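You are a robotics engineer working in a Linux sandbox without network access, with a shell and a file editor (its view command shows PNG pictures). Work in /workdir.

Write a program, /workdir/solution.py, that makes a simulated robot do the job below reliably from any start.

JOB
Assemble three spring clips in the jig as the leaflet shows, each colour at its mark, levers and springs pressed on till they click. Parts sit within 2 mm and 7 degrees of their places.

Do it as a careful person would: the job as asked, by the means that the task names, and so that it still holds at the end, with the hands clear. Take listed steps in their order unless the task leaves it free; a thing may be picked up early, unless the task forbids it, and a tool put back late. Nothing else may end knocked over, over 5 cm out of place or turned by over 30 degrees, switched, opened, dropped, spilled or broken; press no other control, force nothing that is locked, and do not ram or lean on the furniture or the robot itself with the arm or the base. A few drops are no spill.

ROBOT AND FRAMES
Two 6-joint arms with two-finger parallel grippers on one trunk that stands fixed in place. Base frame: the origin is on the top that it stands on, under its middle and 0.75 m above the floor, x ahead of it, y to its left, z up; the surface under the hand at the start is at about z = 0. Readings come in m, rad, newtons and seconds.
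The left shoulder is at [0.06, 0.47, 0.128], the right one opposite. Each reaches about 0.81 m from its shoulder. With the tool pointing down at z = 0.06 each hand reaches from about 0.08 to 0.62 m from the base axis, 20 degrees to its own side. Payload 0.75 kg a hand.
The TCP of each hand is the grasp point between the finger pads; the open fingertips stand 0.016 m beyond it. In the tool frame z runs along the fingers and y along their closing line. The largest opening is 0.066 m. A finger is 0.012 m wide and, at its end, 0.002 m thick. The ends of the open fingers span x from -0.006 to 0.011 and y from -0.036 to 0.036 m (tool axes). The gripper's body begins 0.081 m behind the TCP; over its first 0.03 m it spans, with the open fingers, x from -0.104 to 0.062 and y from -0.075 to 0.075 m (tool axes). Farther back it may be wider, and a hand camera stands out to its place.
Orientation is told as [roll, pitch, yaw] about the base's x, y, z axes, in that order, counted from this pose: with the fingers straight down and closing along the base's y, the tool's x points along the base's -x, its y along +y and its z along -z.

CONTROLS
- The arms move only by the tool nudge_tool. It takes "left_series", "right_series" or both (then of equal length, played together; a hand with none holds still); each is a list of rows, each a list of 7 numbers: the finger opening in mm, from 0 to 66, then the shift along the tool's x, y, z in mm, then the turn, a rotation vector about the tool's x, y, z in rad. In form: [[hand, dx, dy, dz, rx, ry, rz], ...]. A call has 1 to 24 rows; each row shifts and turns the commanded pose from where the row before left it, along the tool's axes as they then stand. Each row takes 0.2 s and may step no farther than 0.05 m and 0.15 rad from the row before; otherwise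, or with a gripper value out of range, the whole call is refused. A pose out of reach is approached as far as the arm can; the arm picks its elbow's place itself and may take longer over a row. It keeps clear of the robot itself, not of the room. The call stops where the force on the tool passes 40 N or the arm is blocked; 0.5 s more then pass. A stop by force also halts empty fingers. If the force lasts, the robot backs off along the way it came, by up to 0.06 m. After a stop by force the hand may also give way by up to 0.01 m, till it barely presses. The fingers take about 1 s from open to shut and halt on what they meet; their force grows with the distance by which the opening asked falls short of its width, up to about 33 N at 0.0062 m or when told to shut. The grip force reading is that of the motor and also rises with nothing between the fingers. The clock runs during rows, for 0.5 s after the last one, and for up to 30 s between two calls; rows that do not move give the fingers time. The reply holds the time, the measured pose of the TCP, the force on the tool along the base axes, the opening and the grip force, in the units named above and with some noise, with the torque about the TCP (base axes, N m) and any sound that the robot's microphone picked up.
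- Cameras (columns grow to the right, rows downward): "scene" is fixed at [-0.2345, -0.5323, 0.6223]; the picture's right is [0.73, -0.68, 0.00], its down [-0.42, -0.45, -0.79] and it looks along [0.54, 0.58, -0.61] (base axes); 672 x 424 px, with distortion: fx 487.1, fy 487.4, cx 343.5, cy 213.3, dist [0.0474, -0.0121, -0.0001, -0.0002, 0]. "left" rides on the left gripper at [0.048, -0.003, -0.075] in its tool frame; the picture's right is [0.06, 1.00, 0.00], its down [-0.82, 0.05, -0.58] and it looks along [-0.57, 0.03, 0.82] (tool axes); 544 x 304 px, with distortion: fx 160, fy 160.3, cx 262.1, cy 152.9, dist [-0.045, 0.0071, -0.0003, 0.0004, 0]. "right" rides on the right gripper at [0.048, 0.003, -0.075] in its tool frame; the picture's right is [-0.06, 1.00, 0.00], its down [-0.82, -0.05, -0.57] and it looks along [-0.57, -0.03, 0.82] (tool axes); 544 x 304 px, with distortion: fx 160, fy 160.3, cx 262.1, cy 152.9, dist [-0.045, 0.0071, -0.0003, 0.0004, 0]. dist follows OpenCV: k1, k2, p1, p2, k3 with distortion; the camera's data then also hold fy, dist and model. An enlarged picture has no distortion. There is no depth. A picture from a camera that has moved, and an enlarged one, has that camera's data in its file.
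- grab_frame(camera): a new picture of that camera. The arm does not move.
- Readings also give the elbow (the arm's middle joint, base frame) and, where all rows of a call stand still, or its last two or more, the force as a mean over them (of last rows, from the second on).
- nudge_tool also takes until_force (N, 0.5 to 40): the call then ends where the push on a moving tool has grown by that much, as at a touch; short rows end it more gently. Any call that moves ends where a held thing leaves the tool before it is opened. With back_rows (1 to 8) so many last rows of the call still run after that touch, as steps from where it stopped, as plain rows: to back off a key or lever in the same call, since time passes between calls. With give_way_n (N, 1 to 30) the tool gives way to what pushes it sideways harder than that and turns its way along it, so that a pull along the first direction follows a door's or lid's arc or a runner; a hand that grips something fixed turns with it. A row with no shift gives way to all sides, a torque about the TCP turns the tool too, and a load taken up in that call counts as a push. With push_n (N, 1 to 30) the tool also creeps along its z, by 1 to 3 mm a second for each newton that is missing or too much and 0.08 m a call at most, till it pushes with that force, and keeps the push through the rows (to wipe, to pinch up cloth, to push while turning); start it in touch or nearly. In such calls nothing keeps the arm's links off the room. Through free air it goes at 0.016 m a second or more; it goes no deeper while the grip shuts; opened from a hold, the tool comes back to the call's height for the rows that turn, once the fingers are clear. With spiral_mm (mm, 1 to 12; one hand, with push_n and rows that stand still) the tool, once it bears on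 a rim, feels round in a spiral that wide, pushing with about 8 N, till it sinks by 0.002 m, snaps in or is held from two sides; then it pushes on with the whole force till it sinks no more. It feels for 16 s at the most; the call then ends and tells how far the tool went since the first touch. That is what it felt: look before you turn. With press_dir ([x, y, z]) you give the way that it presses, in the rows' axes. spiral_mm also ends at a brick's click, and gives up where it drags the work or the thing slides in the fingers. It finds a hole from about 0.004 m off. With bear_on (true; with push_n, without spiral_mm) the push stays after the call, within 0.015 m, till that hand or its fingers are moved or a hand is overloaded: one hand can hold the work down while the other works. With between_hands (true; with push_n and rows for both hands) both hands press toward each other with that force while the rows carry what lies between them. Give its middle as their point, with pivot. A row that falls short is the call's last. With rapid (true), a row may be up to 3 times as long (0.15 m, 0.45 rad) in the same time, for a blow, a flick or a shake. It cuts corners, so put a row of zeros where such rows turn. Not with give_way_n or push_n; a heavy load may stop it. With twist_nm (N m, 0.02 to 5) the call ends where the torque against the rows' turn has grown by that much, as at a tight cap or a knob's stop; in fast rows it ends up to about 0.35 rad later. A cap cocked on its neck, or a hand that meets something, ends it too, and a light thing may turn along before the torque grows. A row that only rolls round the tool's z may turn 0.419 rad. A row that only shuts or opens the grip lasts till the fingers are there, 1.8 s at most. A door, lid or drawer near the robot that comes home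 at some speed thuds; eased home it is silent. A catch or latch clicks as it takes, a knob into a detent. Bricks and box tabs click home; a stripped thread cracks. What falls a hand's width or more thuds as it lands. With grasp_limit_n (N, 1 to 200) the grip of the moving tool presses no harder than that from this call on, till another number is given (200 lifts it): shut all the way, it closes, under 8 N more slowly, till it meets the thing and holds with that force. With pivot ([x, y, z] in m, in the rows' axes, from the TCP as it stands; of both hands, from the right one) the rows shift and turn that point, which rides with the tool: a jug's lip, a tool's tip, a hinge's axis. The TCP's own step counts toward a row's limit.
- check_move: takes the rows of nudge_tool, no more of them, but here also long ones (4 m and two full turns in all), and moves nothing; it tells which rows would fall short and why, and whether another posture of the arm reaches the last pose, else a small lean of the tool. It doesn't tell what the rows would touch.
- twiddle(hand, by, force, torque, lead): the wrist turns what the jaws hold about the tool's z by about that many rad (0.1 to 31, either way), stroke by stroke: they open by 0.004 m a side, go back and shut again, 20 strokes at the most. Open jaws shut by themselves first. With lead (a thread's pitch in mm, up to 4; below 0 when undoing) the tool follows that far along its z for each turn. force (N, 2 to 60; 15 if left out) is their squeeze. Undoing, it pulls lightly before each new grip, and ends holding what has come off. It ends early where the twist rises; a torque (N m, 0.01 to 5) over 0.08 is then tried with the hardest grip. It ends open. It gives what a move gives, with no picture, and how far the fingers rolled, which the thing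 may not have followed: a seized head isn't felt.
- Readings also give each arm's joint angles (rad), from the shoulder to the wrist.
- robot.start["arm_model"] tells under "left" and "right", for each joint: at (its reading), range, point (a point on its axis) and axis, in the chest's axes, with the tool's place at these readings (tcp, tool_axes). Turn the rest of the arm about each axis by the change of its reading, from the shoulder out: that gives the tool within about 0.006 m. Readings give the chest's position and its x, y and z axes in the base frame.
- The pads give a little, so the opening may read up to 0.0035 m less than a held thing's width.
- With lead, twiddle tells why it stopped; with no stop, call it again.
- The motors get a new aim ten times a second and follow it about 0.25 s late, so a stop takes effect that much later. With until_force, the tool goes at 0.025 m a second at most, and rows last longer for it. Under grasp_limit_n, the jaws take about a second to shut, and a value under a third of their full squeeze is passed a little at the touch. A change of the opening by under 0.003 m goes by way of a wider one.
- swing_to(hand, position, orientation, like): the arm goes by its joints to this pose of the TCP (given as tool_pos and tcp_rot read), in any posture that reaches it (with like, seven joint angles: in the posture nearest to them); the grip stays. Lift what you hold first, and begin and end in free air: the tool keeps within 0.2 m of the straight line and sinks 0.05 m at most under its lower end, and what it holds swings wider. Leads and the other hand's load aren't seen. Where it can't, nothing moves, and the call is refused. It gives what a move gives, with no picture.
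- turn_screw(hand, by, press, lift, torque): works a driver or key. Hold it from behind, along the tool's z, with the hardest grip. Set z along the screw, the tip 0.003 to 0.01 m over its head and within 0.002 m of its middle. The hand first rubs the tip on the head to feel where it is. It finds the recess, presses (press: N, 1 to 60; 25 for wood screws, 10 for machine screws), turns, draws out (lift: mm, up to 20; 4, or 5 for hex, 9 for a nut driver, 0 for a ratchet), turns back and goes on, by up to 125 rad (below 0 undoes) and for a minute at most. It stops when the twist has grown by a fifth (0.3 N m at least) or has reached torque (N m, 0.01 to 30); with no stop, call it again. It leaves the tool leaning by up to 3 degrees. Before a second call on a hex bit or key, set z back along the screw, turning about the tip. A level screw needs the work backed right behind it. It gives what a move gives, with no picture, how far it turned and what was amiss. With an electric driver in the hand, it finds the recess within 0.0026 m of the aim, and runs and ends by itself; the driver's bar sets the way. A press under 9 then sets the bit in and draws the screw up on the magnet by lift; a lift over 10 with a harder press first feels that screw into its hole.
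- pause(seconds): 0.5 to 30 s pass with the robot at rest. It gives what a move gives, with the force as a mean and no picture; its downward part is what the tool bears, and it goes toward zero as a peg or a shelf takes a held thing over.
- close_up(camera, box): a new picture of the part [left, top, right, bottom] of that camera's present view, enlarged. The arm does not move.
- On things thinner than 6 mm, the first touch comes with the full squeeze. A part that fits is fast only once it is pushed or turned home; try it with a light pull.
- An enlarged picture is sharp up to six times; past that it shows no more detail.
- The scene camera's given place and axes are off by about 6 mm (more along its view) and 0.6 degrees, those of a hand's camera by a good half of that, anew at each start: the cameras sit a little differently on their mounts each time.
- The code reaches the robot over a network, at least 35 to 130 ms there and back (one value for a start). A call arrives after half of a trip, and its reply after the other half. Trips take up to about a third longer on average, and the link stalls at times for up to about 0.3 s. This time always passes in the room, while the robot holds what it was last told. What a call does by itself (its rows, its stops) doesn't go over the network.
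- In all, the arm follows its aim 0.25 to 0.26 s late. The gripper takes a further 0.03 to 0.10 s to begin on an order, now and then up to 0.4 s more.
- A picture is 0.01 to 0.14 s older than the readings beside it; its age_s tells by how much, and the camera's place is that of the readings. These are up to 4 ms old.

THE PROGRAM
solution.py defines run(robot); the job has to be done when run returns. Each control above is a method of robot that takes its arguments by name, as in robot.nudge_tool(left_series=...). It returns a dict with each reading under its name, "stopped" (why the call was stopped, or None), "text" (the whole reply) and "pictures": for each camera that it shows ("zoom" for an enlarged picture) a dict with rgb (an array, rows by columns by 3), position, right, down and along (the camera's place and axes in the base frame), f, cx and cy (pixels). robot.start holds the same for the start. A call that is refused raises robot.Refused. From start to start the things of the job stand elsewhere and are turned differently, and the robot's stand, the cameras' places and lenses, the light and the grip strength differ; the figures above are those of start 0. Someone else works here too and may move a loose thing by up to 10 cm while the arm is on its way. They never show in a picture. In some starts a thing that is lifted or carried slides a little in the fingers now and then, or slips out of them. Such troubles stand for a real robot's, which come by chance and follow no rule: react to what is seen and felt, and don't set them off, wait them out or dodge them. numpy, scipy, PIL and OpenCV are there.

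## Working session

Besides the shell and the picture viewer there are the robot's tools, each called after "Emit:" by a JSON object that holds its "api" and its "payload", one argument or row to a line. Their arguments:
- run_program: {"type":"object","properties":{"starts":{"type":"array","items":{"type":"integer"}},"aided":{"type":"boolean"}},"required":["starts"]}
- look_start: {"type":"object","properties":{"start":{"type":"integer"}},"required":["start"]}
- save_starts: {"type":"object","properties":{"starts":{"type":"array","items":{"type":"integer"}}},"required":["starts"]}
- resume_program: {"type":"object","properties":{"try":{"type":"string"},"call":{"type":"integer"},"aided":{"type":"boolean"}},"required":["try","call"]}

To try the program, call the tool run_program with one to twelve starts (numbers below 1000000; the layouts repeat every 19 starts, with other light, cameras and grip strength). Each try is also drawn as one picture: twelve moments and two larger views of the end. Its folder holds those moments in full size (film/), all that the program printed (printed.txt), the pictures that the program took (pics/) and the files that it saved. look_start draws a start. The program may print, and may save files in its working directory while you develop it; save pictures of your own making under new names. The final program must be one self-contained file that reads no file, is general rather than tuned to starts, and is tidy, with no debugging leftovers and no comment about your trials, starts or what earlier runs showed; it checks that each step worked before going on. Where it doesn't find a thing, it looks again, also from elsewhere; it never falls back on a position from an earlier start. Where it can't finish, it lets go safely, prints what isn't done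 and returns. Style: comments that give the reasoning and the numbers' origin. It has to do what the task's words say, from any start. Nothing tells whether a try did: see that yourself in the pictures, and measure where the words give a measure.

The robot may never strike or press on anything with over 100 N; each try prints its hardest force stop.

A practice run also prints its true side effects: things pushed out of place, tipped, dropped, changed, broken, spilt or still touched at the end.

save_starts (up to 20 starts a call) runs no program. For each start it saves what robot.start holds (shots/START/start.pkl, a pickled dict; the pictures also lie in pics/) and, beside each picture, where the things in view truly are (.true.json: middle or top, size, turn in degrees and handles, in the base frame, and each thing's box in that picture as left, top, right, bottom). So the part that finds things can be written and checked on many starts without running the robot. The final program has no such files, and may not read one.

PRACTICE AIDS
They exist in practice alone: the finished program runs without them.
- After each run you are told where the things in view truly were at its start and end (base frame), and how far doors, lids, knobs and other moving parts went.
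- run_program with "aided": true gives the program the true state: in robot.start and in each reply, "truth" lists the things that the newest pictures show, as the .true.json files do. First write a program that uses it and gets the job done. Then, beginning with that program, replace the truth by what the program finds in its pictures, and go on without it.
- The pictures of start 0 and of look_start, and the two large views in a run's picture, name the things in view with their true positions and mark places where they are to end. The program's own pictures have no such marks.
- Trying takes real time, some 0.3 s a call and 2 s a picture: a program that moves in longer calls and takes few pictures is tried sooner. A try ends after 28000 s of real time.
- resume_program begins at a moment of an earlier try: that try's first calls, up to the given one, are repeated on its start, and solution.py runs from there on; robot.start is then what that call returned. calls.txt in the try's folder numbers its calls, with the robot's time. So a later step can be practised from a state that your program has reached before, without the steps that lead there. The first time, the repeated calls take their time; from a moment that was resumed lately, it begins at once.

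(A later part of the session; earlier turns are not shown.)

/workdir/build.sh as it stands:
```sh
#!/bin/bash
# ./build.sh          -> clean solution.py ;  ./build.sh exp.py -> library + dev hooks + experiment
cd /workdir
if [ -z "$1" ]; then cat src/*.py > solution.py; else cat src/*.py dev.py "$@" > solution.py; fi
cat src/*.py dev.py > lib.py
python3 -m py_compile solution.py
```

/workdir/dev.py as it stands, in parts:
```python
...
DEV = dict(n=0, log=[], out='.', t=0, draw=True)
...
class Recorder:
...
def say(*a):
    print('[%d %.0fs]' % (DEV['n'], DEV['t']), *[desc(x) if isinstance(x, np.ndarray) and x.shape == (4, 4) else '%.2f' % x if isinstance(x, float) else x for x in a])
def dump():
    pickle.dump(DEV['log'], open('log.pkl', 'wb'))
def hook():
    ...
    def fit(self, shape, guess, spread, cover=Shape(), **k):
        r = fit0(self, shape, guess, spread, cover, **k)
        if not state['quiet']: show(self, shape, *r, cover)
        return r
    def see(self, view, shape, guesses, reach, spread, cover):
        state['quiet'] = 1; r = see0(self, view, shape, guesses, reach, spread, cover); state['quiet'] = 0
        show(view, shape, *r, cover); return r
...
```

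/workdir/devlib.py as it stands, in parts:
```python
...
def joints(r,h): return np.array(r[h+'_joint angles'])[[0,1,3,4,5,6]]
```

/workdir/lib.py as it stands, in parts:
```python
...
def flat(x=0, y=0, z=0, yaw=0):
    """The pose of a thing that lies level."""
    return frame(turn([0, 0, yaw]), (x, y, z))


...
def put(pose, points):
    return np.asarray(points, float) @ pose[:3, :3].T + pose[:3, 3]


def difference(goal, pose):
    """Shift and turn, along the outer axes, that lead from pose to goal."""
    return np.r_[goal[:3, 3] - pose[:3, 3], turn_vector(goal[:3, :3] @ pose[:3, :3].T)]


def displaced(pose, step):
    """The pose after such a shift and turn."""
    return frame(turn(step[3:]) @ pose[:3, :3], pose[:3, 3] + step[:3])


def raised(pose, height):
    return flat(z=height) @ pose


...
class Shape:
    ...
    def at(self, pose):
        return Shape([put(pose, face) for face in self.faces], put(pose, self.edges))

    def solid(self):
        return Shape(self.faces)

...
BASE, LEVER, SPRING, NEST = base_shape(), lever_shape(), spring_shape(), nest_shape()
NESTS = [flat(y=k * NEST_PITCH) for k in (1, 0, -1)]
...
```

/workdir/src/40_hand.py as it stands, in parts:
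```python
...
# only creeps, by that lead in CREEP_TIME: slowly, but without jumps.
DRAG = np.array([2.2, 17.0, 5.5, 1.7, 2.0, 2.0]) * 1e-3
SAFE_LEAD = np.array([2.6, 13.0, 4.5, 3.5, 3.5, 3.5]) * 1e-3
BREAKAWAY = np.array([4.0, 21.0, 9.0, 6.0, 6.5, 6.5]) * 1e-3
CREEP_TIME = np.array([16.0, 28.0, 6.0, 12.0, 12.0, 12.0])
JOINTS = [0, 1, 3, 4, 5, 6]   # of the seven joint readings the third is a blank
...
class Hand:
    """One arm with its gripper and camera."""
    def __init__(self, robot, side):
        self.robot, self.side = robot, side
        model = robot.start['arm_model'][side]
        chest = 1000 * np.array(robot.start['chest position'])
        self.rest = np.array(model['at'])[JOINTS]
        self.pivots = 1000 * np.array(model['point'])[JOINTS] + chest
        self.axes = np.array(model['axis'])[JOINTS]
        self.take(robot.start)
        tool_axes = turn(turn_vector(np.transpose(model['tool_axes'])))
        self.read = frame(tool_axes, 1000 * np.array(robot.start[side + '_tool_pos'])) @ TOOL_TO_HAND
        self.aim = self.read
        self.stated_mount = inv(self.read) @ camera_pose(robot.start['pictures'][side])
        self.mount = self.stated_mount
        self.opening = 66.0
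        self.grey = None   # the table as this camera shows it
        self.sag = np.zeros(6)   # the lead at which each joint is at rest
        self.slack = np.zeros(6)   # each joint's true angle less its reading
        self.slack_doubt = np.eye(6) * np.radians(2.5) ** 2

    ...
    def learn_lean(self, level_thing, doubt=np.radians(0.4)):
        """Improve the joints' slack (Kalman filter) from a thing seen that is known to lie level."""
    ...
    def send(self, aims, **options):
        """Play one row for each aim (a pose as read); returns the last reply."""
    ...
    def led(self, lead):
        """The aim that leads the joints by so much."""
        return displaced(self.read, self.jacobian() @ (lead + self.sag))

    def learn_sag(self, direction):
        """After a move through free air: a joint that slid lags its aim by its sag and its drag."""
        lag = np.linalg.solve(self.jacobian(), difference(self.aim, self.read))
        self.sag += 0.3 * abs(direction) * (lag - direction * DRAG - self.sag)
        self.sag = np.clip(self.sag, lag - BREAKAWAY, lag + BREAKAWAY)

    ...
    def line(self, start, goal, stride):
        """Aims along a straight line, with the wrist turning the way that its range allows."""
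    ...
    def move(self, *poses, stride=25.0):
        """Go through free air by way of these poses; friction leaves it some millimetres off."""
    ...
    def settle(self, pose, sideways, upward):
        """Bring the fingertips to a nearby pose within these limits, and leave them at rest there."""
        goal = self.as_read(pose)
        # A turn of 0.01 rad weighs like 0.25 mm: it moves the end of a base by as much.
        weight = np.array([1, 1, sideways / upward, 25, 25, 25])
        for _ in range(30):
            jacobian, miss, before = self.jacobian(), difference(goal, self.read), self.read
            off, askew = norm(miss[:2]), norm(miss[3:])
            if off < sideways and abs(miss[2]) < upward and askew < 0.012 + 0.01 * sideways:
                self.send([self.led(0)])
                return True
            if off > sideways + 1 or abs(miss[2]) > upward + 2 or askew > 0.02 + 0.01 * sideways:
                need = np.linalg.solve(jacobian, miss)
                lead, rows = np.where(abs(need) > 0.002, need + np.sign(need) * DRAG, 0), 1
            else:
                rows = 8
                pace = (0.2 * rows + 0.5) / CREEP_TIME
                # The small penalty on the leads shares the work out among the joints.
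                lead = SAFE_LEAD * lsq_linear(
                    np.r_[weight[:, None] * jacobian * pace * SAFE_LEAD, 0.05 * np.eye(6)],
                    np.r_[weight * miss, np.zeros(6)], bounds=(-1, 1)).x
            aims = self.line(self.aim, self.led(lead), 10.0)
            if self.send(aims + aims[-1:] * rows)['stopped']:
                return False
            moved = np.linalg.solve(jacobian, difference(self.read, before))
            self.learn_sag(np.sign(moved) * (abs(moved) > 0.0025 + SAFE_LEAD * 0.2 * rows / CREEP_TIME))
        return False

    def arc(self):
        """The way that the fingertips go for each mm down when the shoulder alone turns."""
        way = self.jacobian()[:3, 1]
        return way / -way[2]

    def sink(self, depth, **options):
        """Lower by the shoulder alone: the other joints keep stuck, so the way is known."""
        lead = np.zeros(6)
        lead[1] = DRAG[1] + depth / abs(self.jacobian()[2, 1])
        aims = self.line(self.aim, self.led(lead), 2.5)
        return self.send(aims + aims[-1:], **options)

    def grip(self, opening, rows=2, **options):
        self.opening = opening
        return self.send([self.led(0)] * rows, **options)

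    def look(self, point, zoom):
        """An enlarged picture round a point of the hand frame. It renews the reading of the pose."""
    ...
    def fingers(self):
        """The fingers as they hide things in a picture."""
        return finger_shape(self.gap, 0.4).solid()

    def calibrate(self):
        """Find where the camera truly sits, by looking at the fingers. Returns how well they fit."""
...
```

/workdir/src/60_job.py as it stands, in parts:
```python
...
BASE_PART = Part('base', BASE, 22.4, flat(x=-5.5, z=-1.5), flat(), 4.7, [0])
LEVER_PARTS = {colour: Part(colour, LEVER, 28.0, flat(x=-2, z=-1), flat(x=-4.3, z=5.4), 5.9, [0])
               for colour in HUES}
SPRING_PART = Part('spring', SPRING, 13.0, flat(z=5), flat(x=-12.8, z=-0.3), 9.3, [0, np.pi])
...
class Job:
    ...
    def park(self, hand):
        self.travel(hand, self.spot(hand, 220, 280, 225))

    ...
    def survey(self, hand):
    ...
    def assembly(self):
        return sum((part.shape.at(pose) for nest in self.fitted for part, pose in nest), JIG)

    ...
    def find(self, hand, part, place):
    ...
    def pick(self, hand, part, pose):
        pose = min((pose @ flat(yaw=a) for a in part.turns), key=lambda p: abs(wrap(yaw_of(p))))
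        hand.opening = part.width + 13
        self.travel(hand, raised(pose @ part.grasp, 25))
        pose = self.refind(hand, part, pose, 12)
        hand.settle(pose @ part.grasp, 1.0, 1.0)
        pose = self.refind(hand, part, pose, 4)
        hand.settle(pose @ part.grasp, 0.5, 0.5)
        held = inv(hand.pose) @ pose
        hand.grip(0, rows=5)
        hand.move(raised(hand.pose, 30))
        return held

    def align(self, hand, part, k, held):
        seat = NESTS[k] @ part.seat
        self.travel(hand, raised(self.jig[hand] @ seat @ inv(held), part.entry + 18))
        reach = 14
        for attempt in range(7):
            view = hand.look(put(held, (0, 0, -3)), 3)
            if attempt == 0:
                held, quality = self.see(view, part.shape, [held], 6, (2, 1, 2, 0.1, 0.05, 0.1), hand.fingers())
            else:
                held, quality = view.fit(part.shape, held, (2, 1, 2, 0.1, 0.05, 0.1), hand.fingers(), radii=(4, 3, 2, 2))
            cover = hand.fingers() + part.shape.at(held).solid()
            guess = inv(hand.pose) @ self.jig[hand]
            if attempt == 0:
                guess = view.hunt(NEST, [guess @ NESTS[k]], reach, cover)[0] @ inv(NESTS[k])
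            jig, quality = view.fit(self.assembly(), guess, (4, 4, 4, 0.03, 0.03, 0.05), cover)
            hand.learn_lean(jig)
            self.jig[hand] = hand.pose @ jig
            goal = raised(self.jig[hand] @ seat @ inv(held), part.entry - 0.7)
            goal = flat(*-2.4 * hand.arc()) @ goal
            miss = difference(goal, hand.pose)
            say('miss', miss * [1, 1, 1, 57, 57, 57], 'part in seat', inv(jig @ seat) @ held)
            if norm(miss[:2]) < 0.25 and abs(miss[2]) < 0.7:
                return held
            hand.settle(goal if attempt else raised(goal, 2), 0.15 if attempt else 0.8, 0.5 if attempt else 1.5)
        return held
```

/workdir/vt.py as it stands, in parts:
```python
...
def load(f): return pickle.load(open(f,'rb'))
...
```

```bash
cd /workdir
python3 - <<'E'
s=open('src/40_hand.py').read()
s=s.replace("DRAG = np.array([2.2, 17.0, 5.5, 1.7, 2.0, 2.0])","DRAG = np.array([1.8, 18.0, 5.5, 1.7, 2.0, 2.0])")
s=s.replace("SAFE_LEAD = np.array([2.6, 13.0, 4.5, 3.5, 3.5, 3.5])","SAFE_LEAD = np.array([1.7, 13.0, 4.0, 2.5, 2.5, 2.5])")
s=s.replace("CREEP_TIME = np.array([16.0, 28.0, 6.0, 12.0, 12.0, 12.0])","CREEP_TIME = np.array([18.0, 35.0, 8.0, 16.0, 16.0, 16.0])\nLEAST_SLIDE = np.array([1.3, 3.5, 3.5, 4.0, 4.0, 5.0]) * 1e-3")
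s=s.replace("self.sag = np.zeros(6)   #","self.sag = np.array([0, -5.0, -1.5, 0, 0, 0]) * 1e-3   #")
s=s.replace("        self.slack = np.zeros(6)","        self.slides = np.zeros(6)\n        self.slack = np.zeros(6)")
s=s.replace("        self.sag += 0.3 * abs(direction) * (lag","        self.slides += abs(direction)\n        self.sag += abs(direction) / np.minimum(self.slides + 1, 6) * (lag")
a=s.index("        for _ in range(30):"); b=s.index("    def arc(self)")
s=s[:a]+'''        resting = False
        for _ in range(30):
            jacobian, miss, before = self.jacobian(), difference(goal, self.read), self.read
            off, askew = norm(miss[:2]), norm(miss[3:])
            need = np.linalg.solve(jacobian, miss)
            if off < sideways and abs(miss[2]) < upward and askew < 0.015 + 0.01 * sideways:
                if resting:
                    return True
                lead, rows = np.zeros(6), 0
            elif ((off > sideways + 0.6 or abs(miss[2]) > upward + 1.2 or askew > 0.02 + 0.01 * sideways)
                  and (abs(need) > LEAST_SLIDE).any()):
                lead, rows = np.where(abs(need) > LEAST_SLIDE, need + np.sign(need) * DRAG, 0), 1
            else:
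                rows = 10
                pace = (0.2 * rows + 0.7) / CREEP_TIME
                # The small penalty on the leads shares the work out among the joints.
                lead = SAFE_LEAD * lsq_linear(
                    np.r_[weight[:, None] * jacobian * pace * SAFE_LEAD, 0.03 * np.eye(6)],
                    np.r_[weight * miss, np.zeros(6)], bounds=(-1, 1)).x
            resting = rows == 0
            aims = self.line(self.aim, self.led(lead), 10.0)
            if self.send(aims + aims[-1:] * rows)['stopped']:
                return False
            moved = np.linalg.solve(jacobian, difference(self.read, before))
            self.learn_sag(np.sign(moved) * (abs(moved) > 1.2 * LEAST_SLIDE))
        return False

'''+s[b:]
open('src/40_hand.py','w').write(s)
s=open('src/60_job.py').read()
s=s.replace("if norm(miss[:2]) < 0.25 and abs(miss[2]) < 0.7:","if norm(miss[:2]) < (0.6 if part is BASE_PART else 0.35) and abs(miss[2]) < 0.8:")
s=s.replace("0.15 if attempt else 0.8, 0.5 if attempt else 1.5)","(0.45 if part is BASE_PART else 0.25) if attempt else 1.0, 0.6 if attempt else 1.5)")
s=s.replace("hand.settle(pose @ part.grasp, 1.0, 1.0)","hand.settle(raised(pose @ part.grasp, 1), 1.5, 1.5)").replace("hand.settle(pose @ part.grasp, 0.5, 0.5)","hand.settle(pose @ part.grasp, 0.7, 0.7)")
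open('src/60_job.py','w').write(s)
E
cat >> dev.py <<'E'
def checkpoint(J, **extra):
    for H in J.hands: H.send([H.aim]) if 0 else None
    st = dict(hands=[{k: v for k, v in H.__dict__.items() if k != 'robot'} for H in J.hands], jig=[J.jig.get(H) for H in J.hands],
              rest={k: v for k, v in J.__dict__.items() if k not in ('hands', 'jig', 'fitted')},
              fitted=[[(p.name, T) for p, T in n] for n in J.fitted], extra=extra)
    pickle.dump(st, open('state%d.pkl' % DEV['n'], 'wb')); say('checkpoint')
def restore(robot, path):
    st = pickle.load(open(path, 'rb')); J = Job.__new__(Job); J.__dict__.update(st['rest']); J.hands = []
    for d in st['hands']:
        H = Hand.__new__(Hand); H.__dict__.update(d); H.robot = robot; J.hands.append(H)
    J.jig = dict(zip(J.hands, st['jig'])); P = dict(LEVER_PARTS, base=BASE_PART, spring=SPRING_PART)
    J.fitted = [[(P[p], T) for p, T in n] for n in st['fitted']]
    DEV['n'] = int(path.split('state')[-1][:-4])
    return J, st['extra']
E
cat > exp.py <<'E'
def inspect(J,H,part,k,guess=None,zoom=3):
    G=inv(H.pose)@J.jig[H]
    v=H.look(put(G@NESTS[k],(-5,0,3)),zoom); G=inv(H.pose)@J.jig[H]
    S=NESTS[k]@(part.seat if guess is None else guess)
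    j,q=v.fit(J.assembly(),G,(3,3,3,.05,.05,.05),H.fingers()+part.shape.at(G@S).solid())
    H.learn_lean(j); J.jig[H]=H.pose@j
    b,q=J.see(v,part.shape,[j@S@flat(z=z) for z in(0,2,4,6)],2,(1,1,3,.1,.2,.05),H.fingers()+J.assembly().at(j).solid())
    say(part.name,'in nest',inv(j@NESTS[k])@b); return inv(j)@b
def press(J,H,k,x,z,depths):
    T=J.jig[H]@NESTS[k]@flat(x=x,z=z)
    H.grip(0,rows=4,grasp_limit_n=10); H.settle(raised(T,2.5),.7,1); H.learn=0
    p0=H.pose; a0=H.led(0)
    for d in depths:
        lead=np.zeros(6); lead[1]=DRAG[1]+d/abs(H.jacobian()[2,1]); a=displaced(a0,H.jacobian()@lead)
        r=H.send(H.line(H.aim,a,2.5)+[a]); say('press',d,difference(H.pose,T)[:3],H.force)
        if r['stopped']: break
    H.move(raised(H.pose,25)); H.grip(40,rows=3,grasp_limit_n=200)
def run(robot):
    robot=Recorder(robot); hook()
    try:
        J=Job(robot); L,R=J.hands; k=1
        for H in J.hands: J.park(H)
        for H in J.hands:
            H.calibrate(); J.survey(H); J.park(H)
        for H in J.hands:
            if H not in J.jig: J.jig[H]=list(J.jig.values())[0]
        place=min((np.array(p) for kk,*p in J.seen if kk=='base'),key=lambda p:abs(p[1]-150))
        pose=J.find(L,BASE_PART,place)
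        held=J.pick(L,BASE_PART,pose); say('held',held,L.gap)
        held=J.align(L,BASE_PART,k,held)
        z=L.pose; r=L.sink(BASE_PART.entry+1.7+3); say('sunk',difference(L.pose,z),L.force)
        L.grip(30,rows=3); L.move(raised(L.pose,30))
        J.fitted[k].append((BASE_PART,inspect(J,L,BASE_PART,k))); J.park(L)
        P=LEVER_PARTS['yellow']
        place=min((np.array(p) for kk,*p in J.seen if kk=='yellow'),key=lambda p:p[1])
        pose=J.find(R,P,place); held=J.pick(R,P,pose); say('held',held,R.gap)
        held=J.align(R,P,k,held); checkpoint(J,held=held)
        z=R.pose; r=R.sink(P.entry+1.7+2); say('sunk',difference(R.pose,z),R.force)
        R.send([R.aim]*2); v=R.look(put(held,(0,0,0)),4); v.fit(LEVER,held,(2,1,2,.1,.05,.1),R.fingers())
        R.grip(36,rows=3); R.move(raised(R.pose,25))
        T=inspect(J,R,P,k); checkpoint(J)
        press(J,R,k,-5,(inv(NESTS[k])@T)[2,3]+3.56,(4,6,8,10,12,14,16))
        J.fitted[k].append((P,inspect(J,R,P,k))); checkpoint(J)
    finally: dump()
E
./build.sh exp.py
```

```text
(no output)
```

Emit:
{"api": "run_program", "payload": {
  "starts": [18,5]
}}

```text
start 18: the program ran to its end; ended at 268 s after 161 calls; force stops 0; side effects: none; picture: runs/013_start18/film.png
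truly, at the start (base frame, m): large clip base middle [0.321, 0.198, 0.021], turned 10.0 degrees; large clip base middle [0.327, 0.15, 0.021], turned -175.0 degrees; large clip base middle [0.339, 0.103, 0.021], turned 6.0 degrees; red clip lever middle [0.187, -0.271, 0.017], turned -14.0 degrees; large clip spring middle [0.185, 0.315, 0.006], turned 73.0 degrees; yellow clip lever middle [0.165, -0.316, 0.017], turned -8.0 degrees; large clip spring middle [0.386, -0.049, 0.006], turned 135.0 degrees; blue clip lever middle [0.187, -0.222, 0.017], turned 171.0 degrees; large clip spring middle [0.367, -0.099, 0.006], turned -98.0 degrees; ribbed parts board middle [0.329, 0.15, 0.008], turned -82.0 degrees; leaflet middle [0.53, -0.071, 0.133], turned -93.0 degrees; thick black washer middle [0.41, 0.463, 0.016], turned -90.0 degrees; brass thumb nut middle [0.245, 0.45, 0.009], turned 90.0 degrees; ribbed parts board middle [0.179, -0.27, 0.008], turned -101.0 degrees; brass thumb nut middle [0.18, 0.45, 0.009], turned 90.0 degrees; copper sprue bush middle [0.41, 0.515, 0.019], turned -90.0 degrees
truly, at the end (base frame, m): large clip base middle [0.321, 0.198, 0.021], turned 10.0 degrees; large clip base middle [0.231, -0.001, 0.026], turned 0.0 degrees; large clip base middle [0.339, 0.103, 0.021], turned 6.0 degrees; red clip lever middle [0.187, -0.271, 0.017], turned -14.0 degrees; yellow clip lever middle [0.231, -0.004, 0.027], turned 5.0 degrees; large clip spring middle [0.386, -0.049, 0.006], turned 135.0 degrees; blue clip lever middle [0.187, -0.222, 0.017], turned 171.0 degrees; large clip spring middle [0.367, -0.099, 0.006], turned -98.0 degrees; ribbed parts board middle [0.329, 0.15, 0.008], turned -82.0 degrees; ribbed parts board middle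 [0.179, -0.27, 0.008], turned -101.0 degrees; brass thumb nut middle [0.18, 0.45, 0.009], turned 90.0 degrees; brass thumb nut middle [0.245, 0.45, 0.009], turned 90.0 degrees; leaflet middle [0.53, -0.071, 0.133], turned -93.0 degrees; black core insert middle [0.18, 0.525, 0.008], turned -87.0 degrees; brass core insert middle [0.25, 0.525, 0.008], turned -80.0 degrees; thick black washer middle [0.41, 0.463, 0.016], turned -90.0 degrees
le True 6 calls 7s [ -9.    1.2 -25.2] -> [-0.76  0.2   0.57  0.14 12.72  6.21] sag [ 2. -9.  3.  1. -1.  2.]
[80 122s]   fit lever 0.47 (-0.63 -0.33 3.68 | -3.1 0.5 -1.1)
[80 122s]   fit jig 0.82 (3.78 -0.01 -12.52 | -0.4 0.6 0.0)
[80 122s] miss [ 0.399  1.052 -3.131  2.709  0.002  1.162] part in seat (-0.27 -0.44 10.75 | -2.7 -0.1 -1.2)
[93 148s]   settle True 13 calls 26s [ 0.4  1.1 -3.1] -> [ 0.15  0.05  0.5  -1.49  4.4   2.81] sag [ 2. -9.  2.  2. -2.  2.]
[94 148s]   fit lever 0.55 (-0.96 -0.05 3.45 | 0.1 2.8 0.1)
[94 148s]   fit jig 0.80 (2.83 -1.14 -8.61 | -3.2 0.9 -1.0)
[94 148s] miss [-0.068 -0.109  0.982 -3.276 -1.803 -1.155] part in seat (0.31 0.34 6.64 | 3.3 1.8 1.2)
[120 199s]   settle True 26 calls 51s [-0.1 -0.1  1. ] -> [ 0.08  0.04 -0.07  1.89  0.11 -0.43] sag [ 1. -1.  1.  1.  1.  1.]
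[121 199s]   fit lever 0.44 (-1.23 -0.03 3.56 | -0.3 3.5 0.4)
[121 199s]   fit jig 0.81 (2.72 -0.28 -8.89 | 0.2 2.6 0.1)
[121 199s] miss [ 0.398  0.164  0.76   0.517 -0.871 -0.366] part in seat (-0.21 0.30 6.86 | -0.5 0.9 0.4)
[133 224s]   settle True 12 calls 25s [0.4 0.2 0.8] -> [ 0.03 -0.04 -0.1  -0.48  5.54 -3.05] sag [ 1. -3.  0.  2. -2.  1.]
[134 224s]   fit lever 0.50 (-1.62 -0.01 3.68 | -0.8 3.6 0.5)
[134 224s]   fit jig 0.80 (1.72 -0.37 -9.16 | -0.3 3.7 0.3)
[134 224s] miss [-0.007  0.158  0.394  0.488  0.141 -0.2  ] part in seat (0.12 0.31 7.20 | -0.5 -0.1 0.2)
[134 224s] checkpoint
[135 227s] sunk [ 0.166 -0.716 -4.37  -0.007 -0.    -0.   ] [-2.6 -7.   4.1]
[137 228s]   fit lever 0.29 (-0.75 0.36 2.45 | -0.2 5.8 4.0)
[140 230s]   fit jig 0.77 (2.23 5.77 -13.18 | 1.7 3.4 0.1)
[140 230s]   fit lever 0.43 (-0.86 4.64 -3.33 | 6.1 6.4 2.8)
[140 230s] yellow in nest (-3.67 -0.84 9.68 | 4.2 3.1 2.7)
[140 230s] checkpoint
[151 257s]   settle True 10 calls 25s [-1.1  5.6  1.4] -> [ 0.03  0.28 -0.76  0.01 -0.54  0.42] sag [ 1. -2. -8.  3.  5.  0.]
[152 259s] press 4 [-0.243 -0.666  1.557] [-1.5 -2.1  2. ]
[153 260s] press 6 [-0.458 -0.798 -0.044] [-1.3 -2.6  1.2]
[154 261s] press 8 [-0.49  -0.53  -1.846] [-1.5 -1.8  1.8]
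[155 262s] press 10 [-1.035 -2.321 -5.845] [-2.8 -7.7 -0.2]
[156 263s] press 12 [-1.035 -2.221 -5.845] [-1.3 -3.9  2.4]
[157 264s] press 14 [-0.904 -1.688 -6.044] [-0.4  0.5  4.6]
[158 265s] press 16 [-0.935 -1.589 -6.246] [-2.2 -6.   4.6]
[161 268s]   fit jig 0.79 (6.94 5.28 -19.33 | 2.8 -1.0 -0.4)
[161 268s]   fit lever 0.47 (0.51 2.61 -3.18 | 3.0 5.2 4.0)
[161 268s] yellow in nest (-6.12 -1.92 16.38 | 0.2 6.4 4.1)
[161 268s] checkpoint

start 5: the program ran to its end; ended at 303 s after 175 calls; force stops 0; side effects: none; picture: runs/013_start5/film.png
truly, at the start (base frame, m): large clip base middle [0.321, 0.269, 0.021], turned -27.0 degrees; large clip base middle [0.298, 0.227, 0.021], turned 148.0 degrees; large clip base middle [0.28, 0.181, 0.021], turned -31.0 degrees; red clip lever middle [0.154, -0.196, 0.017], turned -23.0 degrees; large clip spring middle [0.348, 0.043, 0.006], turned -169.0 degrees; yellow clip lever middle [0.125, -0.237, 0.017], turned -17.0 degrees; large clip spring middle [0.347, -0.149, 0.006], turned -64.0 degrees; blue clip lever middle [0.16, -0.148, 0.017], turned 162.0 degrees; large clip spring middle [0.3, -0.177, 0.006], turned -85.0 degrees; ribbed parts board middle [0.3, 0.225, 0.008], turned -119.0 degrees; leaflet middle [0.544, -0.014, 0.133], turned -80.0 degrees; ribbed parts board middle [0.146, -0.194, 0.008], turned -110.0 degrees; brass thumb nut middle [0.245, 0.45, 0.009], turned 90.0 degrees; brass thumb nut middle [0.18, 0.45, 0.009], turned 90.0 degrees; thick black washer middle [0.41, 0.463, 0.016], turned -90.0 degrees; copper sprue bush middle [0.41, 0.515, 0.019], turned -90.0 degrees
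truly, at the end (base frame, m): large clip base middle [0.321, 0.269, 0.021], turned -27.0 degrees; large clip base middle [0.298, 0.227, 0.021], turned 148.0 degrees; large clip base middle [0.232, 0.0, 0.026], turned 0.0 degrees; red clip lever middle [0.154, -0.196, 0.017], turned -23.0 degrees; large clip spring middle [0.348, 0.043, 0.006], turned -169.0 degrees; yellow clip lever middle [0.227, 0.0, 0.027], turned 2.0 degrees; large clip spring middle [0.347, -0.149, 0.006], turned -64.0 degrees; blue clip lever middle [0.16, -0.148, 0.017], turned 162.0 degrees; large clip spring middle [0.3, -0.177, 0.006], turned -85.0 degrees; ribbed parts board middle [0.146, -0.194, 0.008], turned -110.0 degrees; ribbed parts board middle [0.3, 0.225, 0.008], turned -119.0 degrees; brass thumb nut middle [0.245, 0.45, 0.009], turned 90.0 degrees; brass thumb nut middle [0.18, 0.45, 0.009], turned 90.0 degrees; leaflet middle [0.544, -0.014, 0.133], turned -80.0 degrees; brass core insert middle [0.25, 0.525, 0.008], turned -80.0 degrees; black core insert middle [0.18, 0.525, 0.008], turned -87.0 degrees
 0.99 (1.61 -6.09 -31.37 | -1.3 0.3 -0.2)
[87 143s]   settle True 10 calls 25s [ -2.   -5.  -31.5] -> [-0.71 -1.1   1.39 -1.74  7.12  2.17] sag [ -1.   3.   2.  11.  -0. -10.]
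[88 143s]   fit lever 0.99 (1.44 -1.43 1.44 | -0.1 0.1 0.1)
[106 177s]   settle True 18 calls 34s [-1.  -1.2  0.4] -> [0.21 0.34 0.41 2.67 0.78 3.79] sag [-2.  2.  2. 12.  8. -9.]
[108 180s] held (2.08 0.39 1.40 | 0.1 0.1 0.2) 27.00
[110 184s]   fit lever 0.99 (1.66 -0.10 1.73 | -0.2 -0.3 0.1)
[110 184s]   fit jig 0.85 (-3.37 -2.08 -36.65 | -0.7 0.7 -0.1)
[110 184s] miss [ -8.837  -0.711 -25.427  -0.487   1.026  -0.159] part in seat (8.83 1.50 33.06 | 0.5 -1.0 0.2)
[135 239s]   settle True 25 calls 55s [ -8.8  -0.7 -23.4] -> [-0.75  0.22 -0.89  1.88 -5.09  1.16] sag [-1. -9.  4.  8. -4. -6.]
[136 239s]   fit lever 0.97 (1.74 -0.09 1.76 | -0.3 -0.3 0.1)
[136 239s]   fit jig 0.79 (5.12 -0.65 -14.36 | -0.1 -0.7 0.2)
[136 239s] miss [-0.968 -0.062 -3.164  0.169 -0.393  0.065] part in seat (1.11 0.55 10.75 | -0.2 0.4 -0.1)
[150 270s]   settle True 14 calls 31s [-1.  -0.1 -3.2] -> [-0.17 -0.06 -0.24 -3.09  1.43 -0.89] sag [-1. -9.  4.  8. -4. -6.]
[151 270s]   fit lever 0.97 (1.80 -0.08 1.72 | -0.2 -0.4 0.1)
[151 270s]   fit jig 0.80 (5.78 -0.83 -11.55 | -0.3 -0.2 0.1)
[151 270s] miss [-0.253 -0.211 -0.282 -0.093  0.159 -0.037] part in seat (0.37 0.68 7.89 | 0.1 -0.2 0.0)
[151 270s] checkpoint
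[152 272s] sunk [-0.135  0.492 -3.058 -0.003  0.002  0.   ] [-3.6 -8.3  7. ]
[154 274s]   fit lever 0.97 (1.79 -0.05 1.82 | -0.2 -0.0 0.1)
[157 276s]   fit jig 0.78 (6.15 2.41 -11.22 | 1.7 -0.8 -0.0)
[157 276s]   fit lever 0.60 (1.33 3.26 -1.94 | 12.3 7.5 1.7)
[157 276s] yellow in nest (-4.70 1.12 9.32 | 10.7 8.3 1.5)
[157 276s] checkpoint
[165 293s]   settle True 7 calls 15s [1.5 0.9 2.9] -> [-0.52  0.26  0.8  -0.53 -3.01 -4.2 ] sag [-1. -9.  7.  8. -1. -6.]
[166 295s] press 4 [ 0.186 -1.272 -2.899] [-0.7 -1.9  2.5]
[167 296s] TEXT ['heard: snap']
[167 296s] press 6 [ 0.353 -1.287 -3.999] [-3.6 -7.5  2.3]
[168 297s] press 8 [ 0.353 -1.187 -3.999] [-0.2 -1.9  6.3]
[169 298s] press 10 [ 0.453 -1.187 -4.099] [1.2 0.6 9.7]
[170 299s] press 12 [ 0.437 -1.218 -4.198] [-4.1 -8.4  7.7]
[171 300s] press 14 [ 0.537 -1.118 -4.198] [-0.6 -2.3 11.2]
[172 301s] press 16 [ 0.637 -0.918 -4.298] [ 0.7  2.6 18. ]
[175 303s]   fit jig 0.80 (3.85 3.67 -19.71 | 2.0 -0.6 -0.4)
[175 303s]   fit lever 1.00 (-0.22 3.09 -14.52 | 1.8 -0.9 2.1)
[175 303s] yellow in nest (-4.01 -0.43 5.25 | -0.2 -0.2 2.5)
[175 303s] checkpoint
```

```bash
cd /workdir && ls && wc -l src/*.py dev.py exp.py && cat src/10_geometry.py src/20_shapes.py
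```

```text
__pycache__
an1.py
an2.py
an3.py
an4.py
an5.py
an6.py
build.sh
dev.py
devlib.py
exp.py
jigfit.pkl
lib.py
m_base.py
m_fing.py
m_jig.py
m_lever.py
m_spr.py
mont.py
mv.py
pics
runs
shots
solution.py
src
start0
t_fing.py
t_jig.py
t_surv.py
v
vt.py
   78 src/10_geometry.py
  143 src/20_shapes.py
  142 src/30_vision.py
  230 src/40_hand.py
   90 src/50_survey.py
  122 src/60_job.py
   72 dev.py
   44 exp.py
  921 total
"""Assemble three spring clips in their jig: bases, then levers, then springs.

The arms' readings are some millimetres and degrees off, while the parts fit to half a millimetre.
So every grasp and every joint is made by sight: the hand camera sees the fingers, the held part
and its seat in one picture, edge models of them are fitted to it, and the hand moves by the
difference. Lengths are in mm, angles in rad, poses are 4 x 4 matrices.
"""
import itertools

import cv2
import numpy as np
from numpy.linalg import inv, norm
from scipy.optimize import lsq_linear
from scipy.spatial import cKDTree
from scipy.spatial.transform import Rotation


# ---------------------------------------------------------------------------------------- poses

def frame(rotation=np.eye(3), origin=(0, 0, 0)):
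    pose = np.eye(4)
    pose[:3, :3], pose[:3, 3] = rotation, origin
    return pose


def turn(vector):
    return Rotation.from_rotvec(vector).as_matrix()


def turn_vector(rotation):
    return Rotation.from_matrix(rotation).as_rotvec()


def flat(x=0, y=0, z=0, yaw=0):
    """The pose of a thing that lies level."""
    return frame(turn([0, 0, yaw]), (x, y, z))


def yaw_of(pose):
    return np.arctan2(pose[1, 0], pose[0, 0])


def tilt_of(pose):
    return np.arccos(np.clip(pose[2, 2], -1, 1))


def levelled(pose):
    return flat(*pose[:3, 3], yaw_of(pose))


def wrap(angle):
    return (angle + np.pi) % (2 * np.pi) - np.pi


def put(pose, points):
    return np.asarray(points, float) @ pose[:3, :3].T + pose[:3, 3]


def difference(goal, pose):
    """Shift and turn, along the outer axes, that lead from pose to goal."""
    return np.r_[goal[:3, 3] - pose[:3, 3], turn_vector(goal[:3, :3] @ pose[:3, :3].T)]


def displaced(pose, step):
    """The pose after such a shift and turn."""
    return frame(turn(step[3:]) @ pose[:3, :3], pose[:3, 3] + step[:3])


def raised(pose, height):
    return flat(z=height) @ pose


# The robot's tool frame has z down the fingers. The hand frame used here is that frame turned
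# over, with its origin between the fingertips (16 mm beyond the TCP): fingers straight down is
# then flat(x, y, z, yaw), like a part that lies level. The camera is on its -x side.
TOOL_TO_HAND = frame(np.diag([-1.0, 1.0, -1.0]), (0, 0, 16))


# --------------------------------------------------------------------------------------- shapes

class Shape:
    """Flat faces, which hide what is behind them, and the edges to look for in a picture."""

    def __init__(self, faces=(), edges=()):
        self.faces = list(faces)
        self.edges = np.reshape(edges, (-1, 2, 3))

    def __add__(self, other):
        return Shape(self.faces + other.faces, np.r_[self.edges, other.edges])

    def at(self, pose):
        return Shape([put(pose, face) for face in self.faces], put(pose, self.edges))

    def solid(self):
        return Shape(self.faces)

    def hides(self, points, eye):
        """For each point, whether a face lies between it and the eye."""
        rays = eye - points
        rays /= norm(rays, axis=1, keepdims=True)
        hidden = np.zeros(len(points), bool)
        for face in self.faces:
            after = np.roll(face, -1, axis=0)
            normal = np.cross(face, after).sum(axis=0)
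            way = (face[0] - points) @ normal / (rays @ normal + 1e-12)
            behind = np.flatnonzero(~hidden & (way > 0.1))
            u, v = np.argsort(abs(normal))[:2]
            hit = points[behind, None] + rays[behind, None] * way[behind, None, None]
            share = (hit[..., v] - face[:, v]) / (after[:, v] - face[:, v] + 1e-12)
            crossed = (share >= 0) & (share < 1)
            crossed &= hit[..., u] < face[:, u] + share * (after[:, u] - face[:, u])
            hidden[behind[crossed.sum(axis=1) % 2 == 1]] = True
        return hidden


def loop(points):
    return np.stack([points, np.roll(points, -1, axis=0)], axis=1)


def lifted(outline, height, axis='z'):
    """A plane outline in space: its two coordinates fill the axes other than the one named."""
    return np.insert(np.asarray(outline, float), 'xyz'.index(axis), height, axis=1)


def loft(low, high):
    """The solid between two outlines; the upper one's edges come first, and so count first."""
    walls = [np.r_[a, b[::-1]] for a, b in zip(loop(low), loop(high))]
    return Shape([low, high] + walls, np.r_[loop(high), loop(low), np.stack([low, high], axis=1)])


def prism(outline, low, high, axis='z'):
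    return loft(lifted(outline, low, axis), lifted(outline, high, axis))


def drawn(outline, height):
    """Edges only: the rim of a hole, or a painted patch."""
    return Shape(edges=loop(lifted(outline, height)))


def box(x0, x1, y0, y1):
    return [(x0, y0), (x1, y0), (x1, y1), (x0, y1)]


def mirrored(half):
    return half + [(x, -y) for x, y in reversed(half) if y]


def with_twin(shape):
    """A shape and its mirror image in y."""
    return shape + shape.at(np.diag([1.0, -1.0, 1.0, 1.0]))


# All sizes below were measured in enlarged hand camera pictures, scaled by the clip's stated
# length of 50 mm. A part's origin is under its middle, and x points away from the colour marks.

def base_shape():
    plate, post = 2.62, 11.32
    outline = mirrored([(-25, 8.07), (-22.58, 11.33), (-1.6, 11.35), (6.73, 8.95), (10.44, 10.84),
                        (14.61, 11.3), (18.67, 10.14), (22.03, 7.65), (24.25, 4.06), (25, 0)])
    hole = [(16.11 + 3.46 * np.cos(a), 3.46 * np.sin(a)) for a in np.arange(12) * np.pi / 6]
    side = [(-7.81, plate), (-7.81, 10.44), (-7.11, post), (-5.58, post), (-4.88, 10.44),
            (-4.88, plate)]
    return (prism(outline, 0, plate) + drawn(hole, plate)
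            + with_twin(drawn(box(-17.55, -8.0, 4.88, 7.16), plate) + prism(side, 9.28, 11.35, 'y')))


def lever_shape():
    top = 3.56
    outline = mirrored([(-18, 8.72), (-15.74, 11.87), (-4.18, 12.52), (-3.95, 8.82), (-0.08, 8.85),
                        (0.24, 13.78), (8.53, 14.78), (18, 6.44)])
    return (prism(outline, 0, top) + drawn(box(13.06, 14.09, -3.51, 3.51), top)
            + with_twin(drawn(box(-13.06, -3.77, 4.8, 7.22), top)))


def spring_shape():
    """A U of strip steel that stands on its legs, with a window in its back."""
    width = 3.75
    outer = [(6.2, 0), (6.0, 1.5), (6.6, 7.8), (6.2, 9.4), (4.8, 10.4), (2.3, 11.1), (0, 11.3)]
    inner = [(5.5, 0), (5.3, 1.5), (5.9, 7.8), (5.6, 9.0), (4.5, 9.8), (2.2, 10.4), (0, 10.6)]
    half = prism(outer + inner[::-1], width, -width, 'x')
    rims = [edge for edge in half.edges if edge[:, 1].any() and
            (edge[0, 0] == edge[1, 0] or not edge[:, 2].any())]
    return with_twin(Shape(half.faces, rims)) + drawn(box(-1.8, 1.8, -2.2, 2.2), 11.2)


NEST_PITCH = 62.0
NEST_HEIGHT = 9.7   # of a nest's floor above the jig's plate
MARK_X = -41.3      # of a colour mark's middle from its nest's middle


def nest_shape():
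    """A block with a waist for the fingers, six chamfered tabs, and the mark before it."""
    block = mirrored([(-29.25, 15.4), (-15.4, 15.4), (-15.4, 8.45), (6.65, 8.45), (6.65, 15.4),
                      (29.25, 15.4)])

    def tab(inner, outer):
        return [(inner, 0), (inner, 2.7), ((inner + outer) / 2, 4.65), (outer, 4.65), (outer, 0)]

    sides = prism(tab(11.75, 15.4), -23.25, -16.4, 'x') + prism(tab(11.75, 15.4), 8.7, 18.55, 'x')
    ends = prism(tab(25.3, 29.25), -7.75, 7.75, 'y') + prism(tab(-25.3, -29.25), -7.75, 7.75, 'y')
    mark = drawn(box(MARK_X - 6.05, MARK_X + 6.05, -13.05, 13.05), -NEST_HEIGHT)
    return prism(block, -NEST_HEIGHT, 0) + with_twin(sides) + ends + mark


def finger_shape(gap, margin=0.0):
    """Both fingers in the hand frame; with a margin, as something to stay clear of in pictures."""
    def section(height):
        return lifted(box(-5 - 0.2 * height - margin, 5 + 0.356 * height + margin,
                          gap / 2 - 0.12 + 0.1 * height - margin,
                          gap / 2 + 1.51 + 0.453 * height + margin), height - margin)

    tip, up = section(0), section(25)
    edges = [(tip[0], tip[1]), (tip[0], tip[3]), (tip[0], up[0]), (tip[1], up[1]), (tip[3], up[3])]
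    return with_twin(Shape(loft(tip, section(80)).faces, edges))


BASE, LEVER, SPRING, NEST = base_shape(), lever_shape(), spring_shape(), nest_shape()
NESTS = [flat(y=k * NEST_PITCH) for k in (1, 0, -1)]
JIG = sum((NEST.at(nest) for nest in NESTS), drawn(box(-51.55, 38.95, -107, 107), -NEST_HEIGHT))
```

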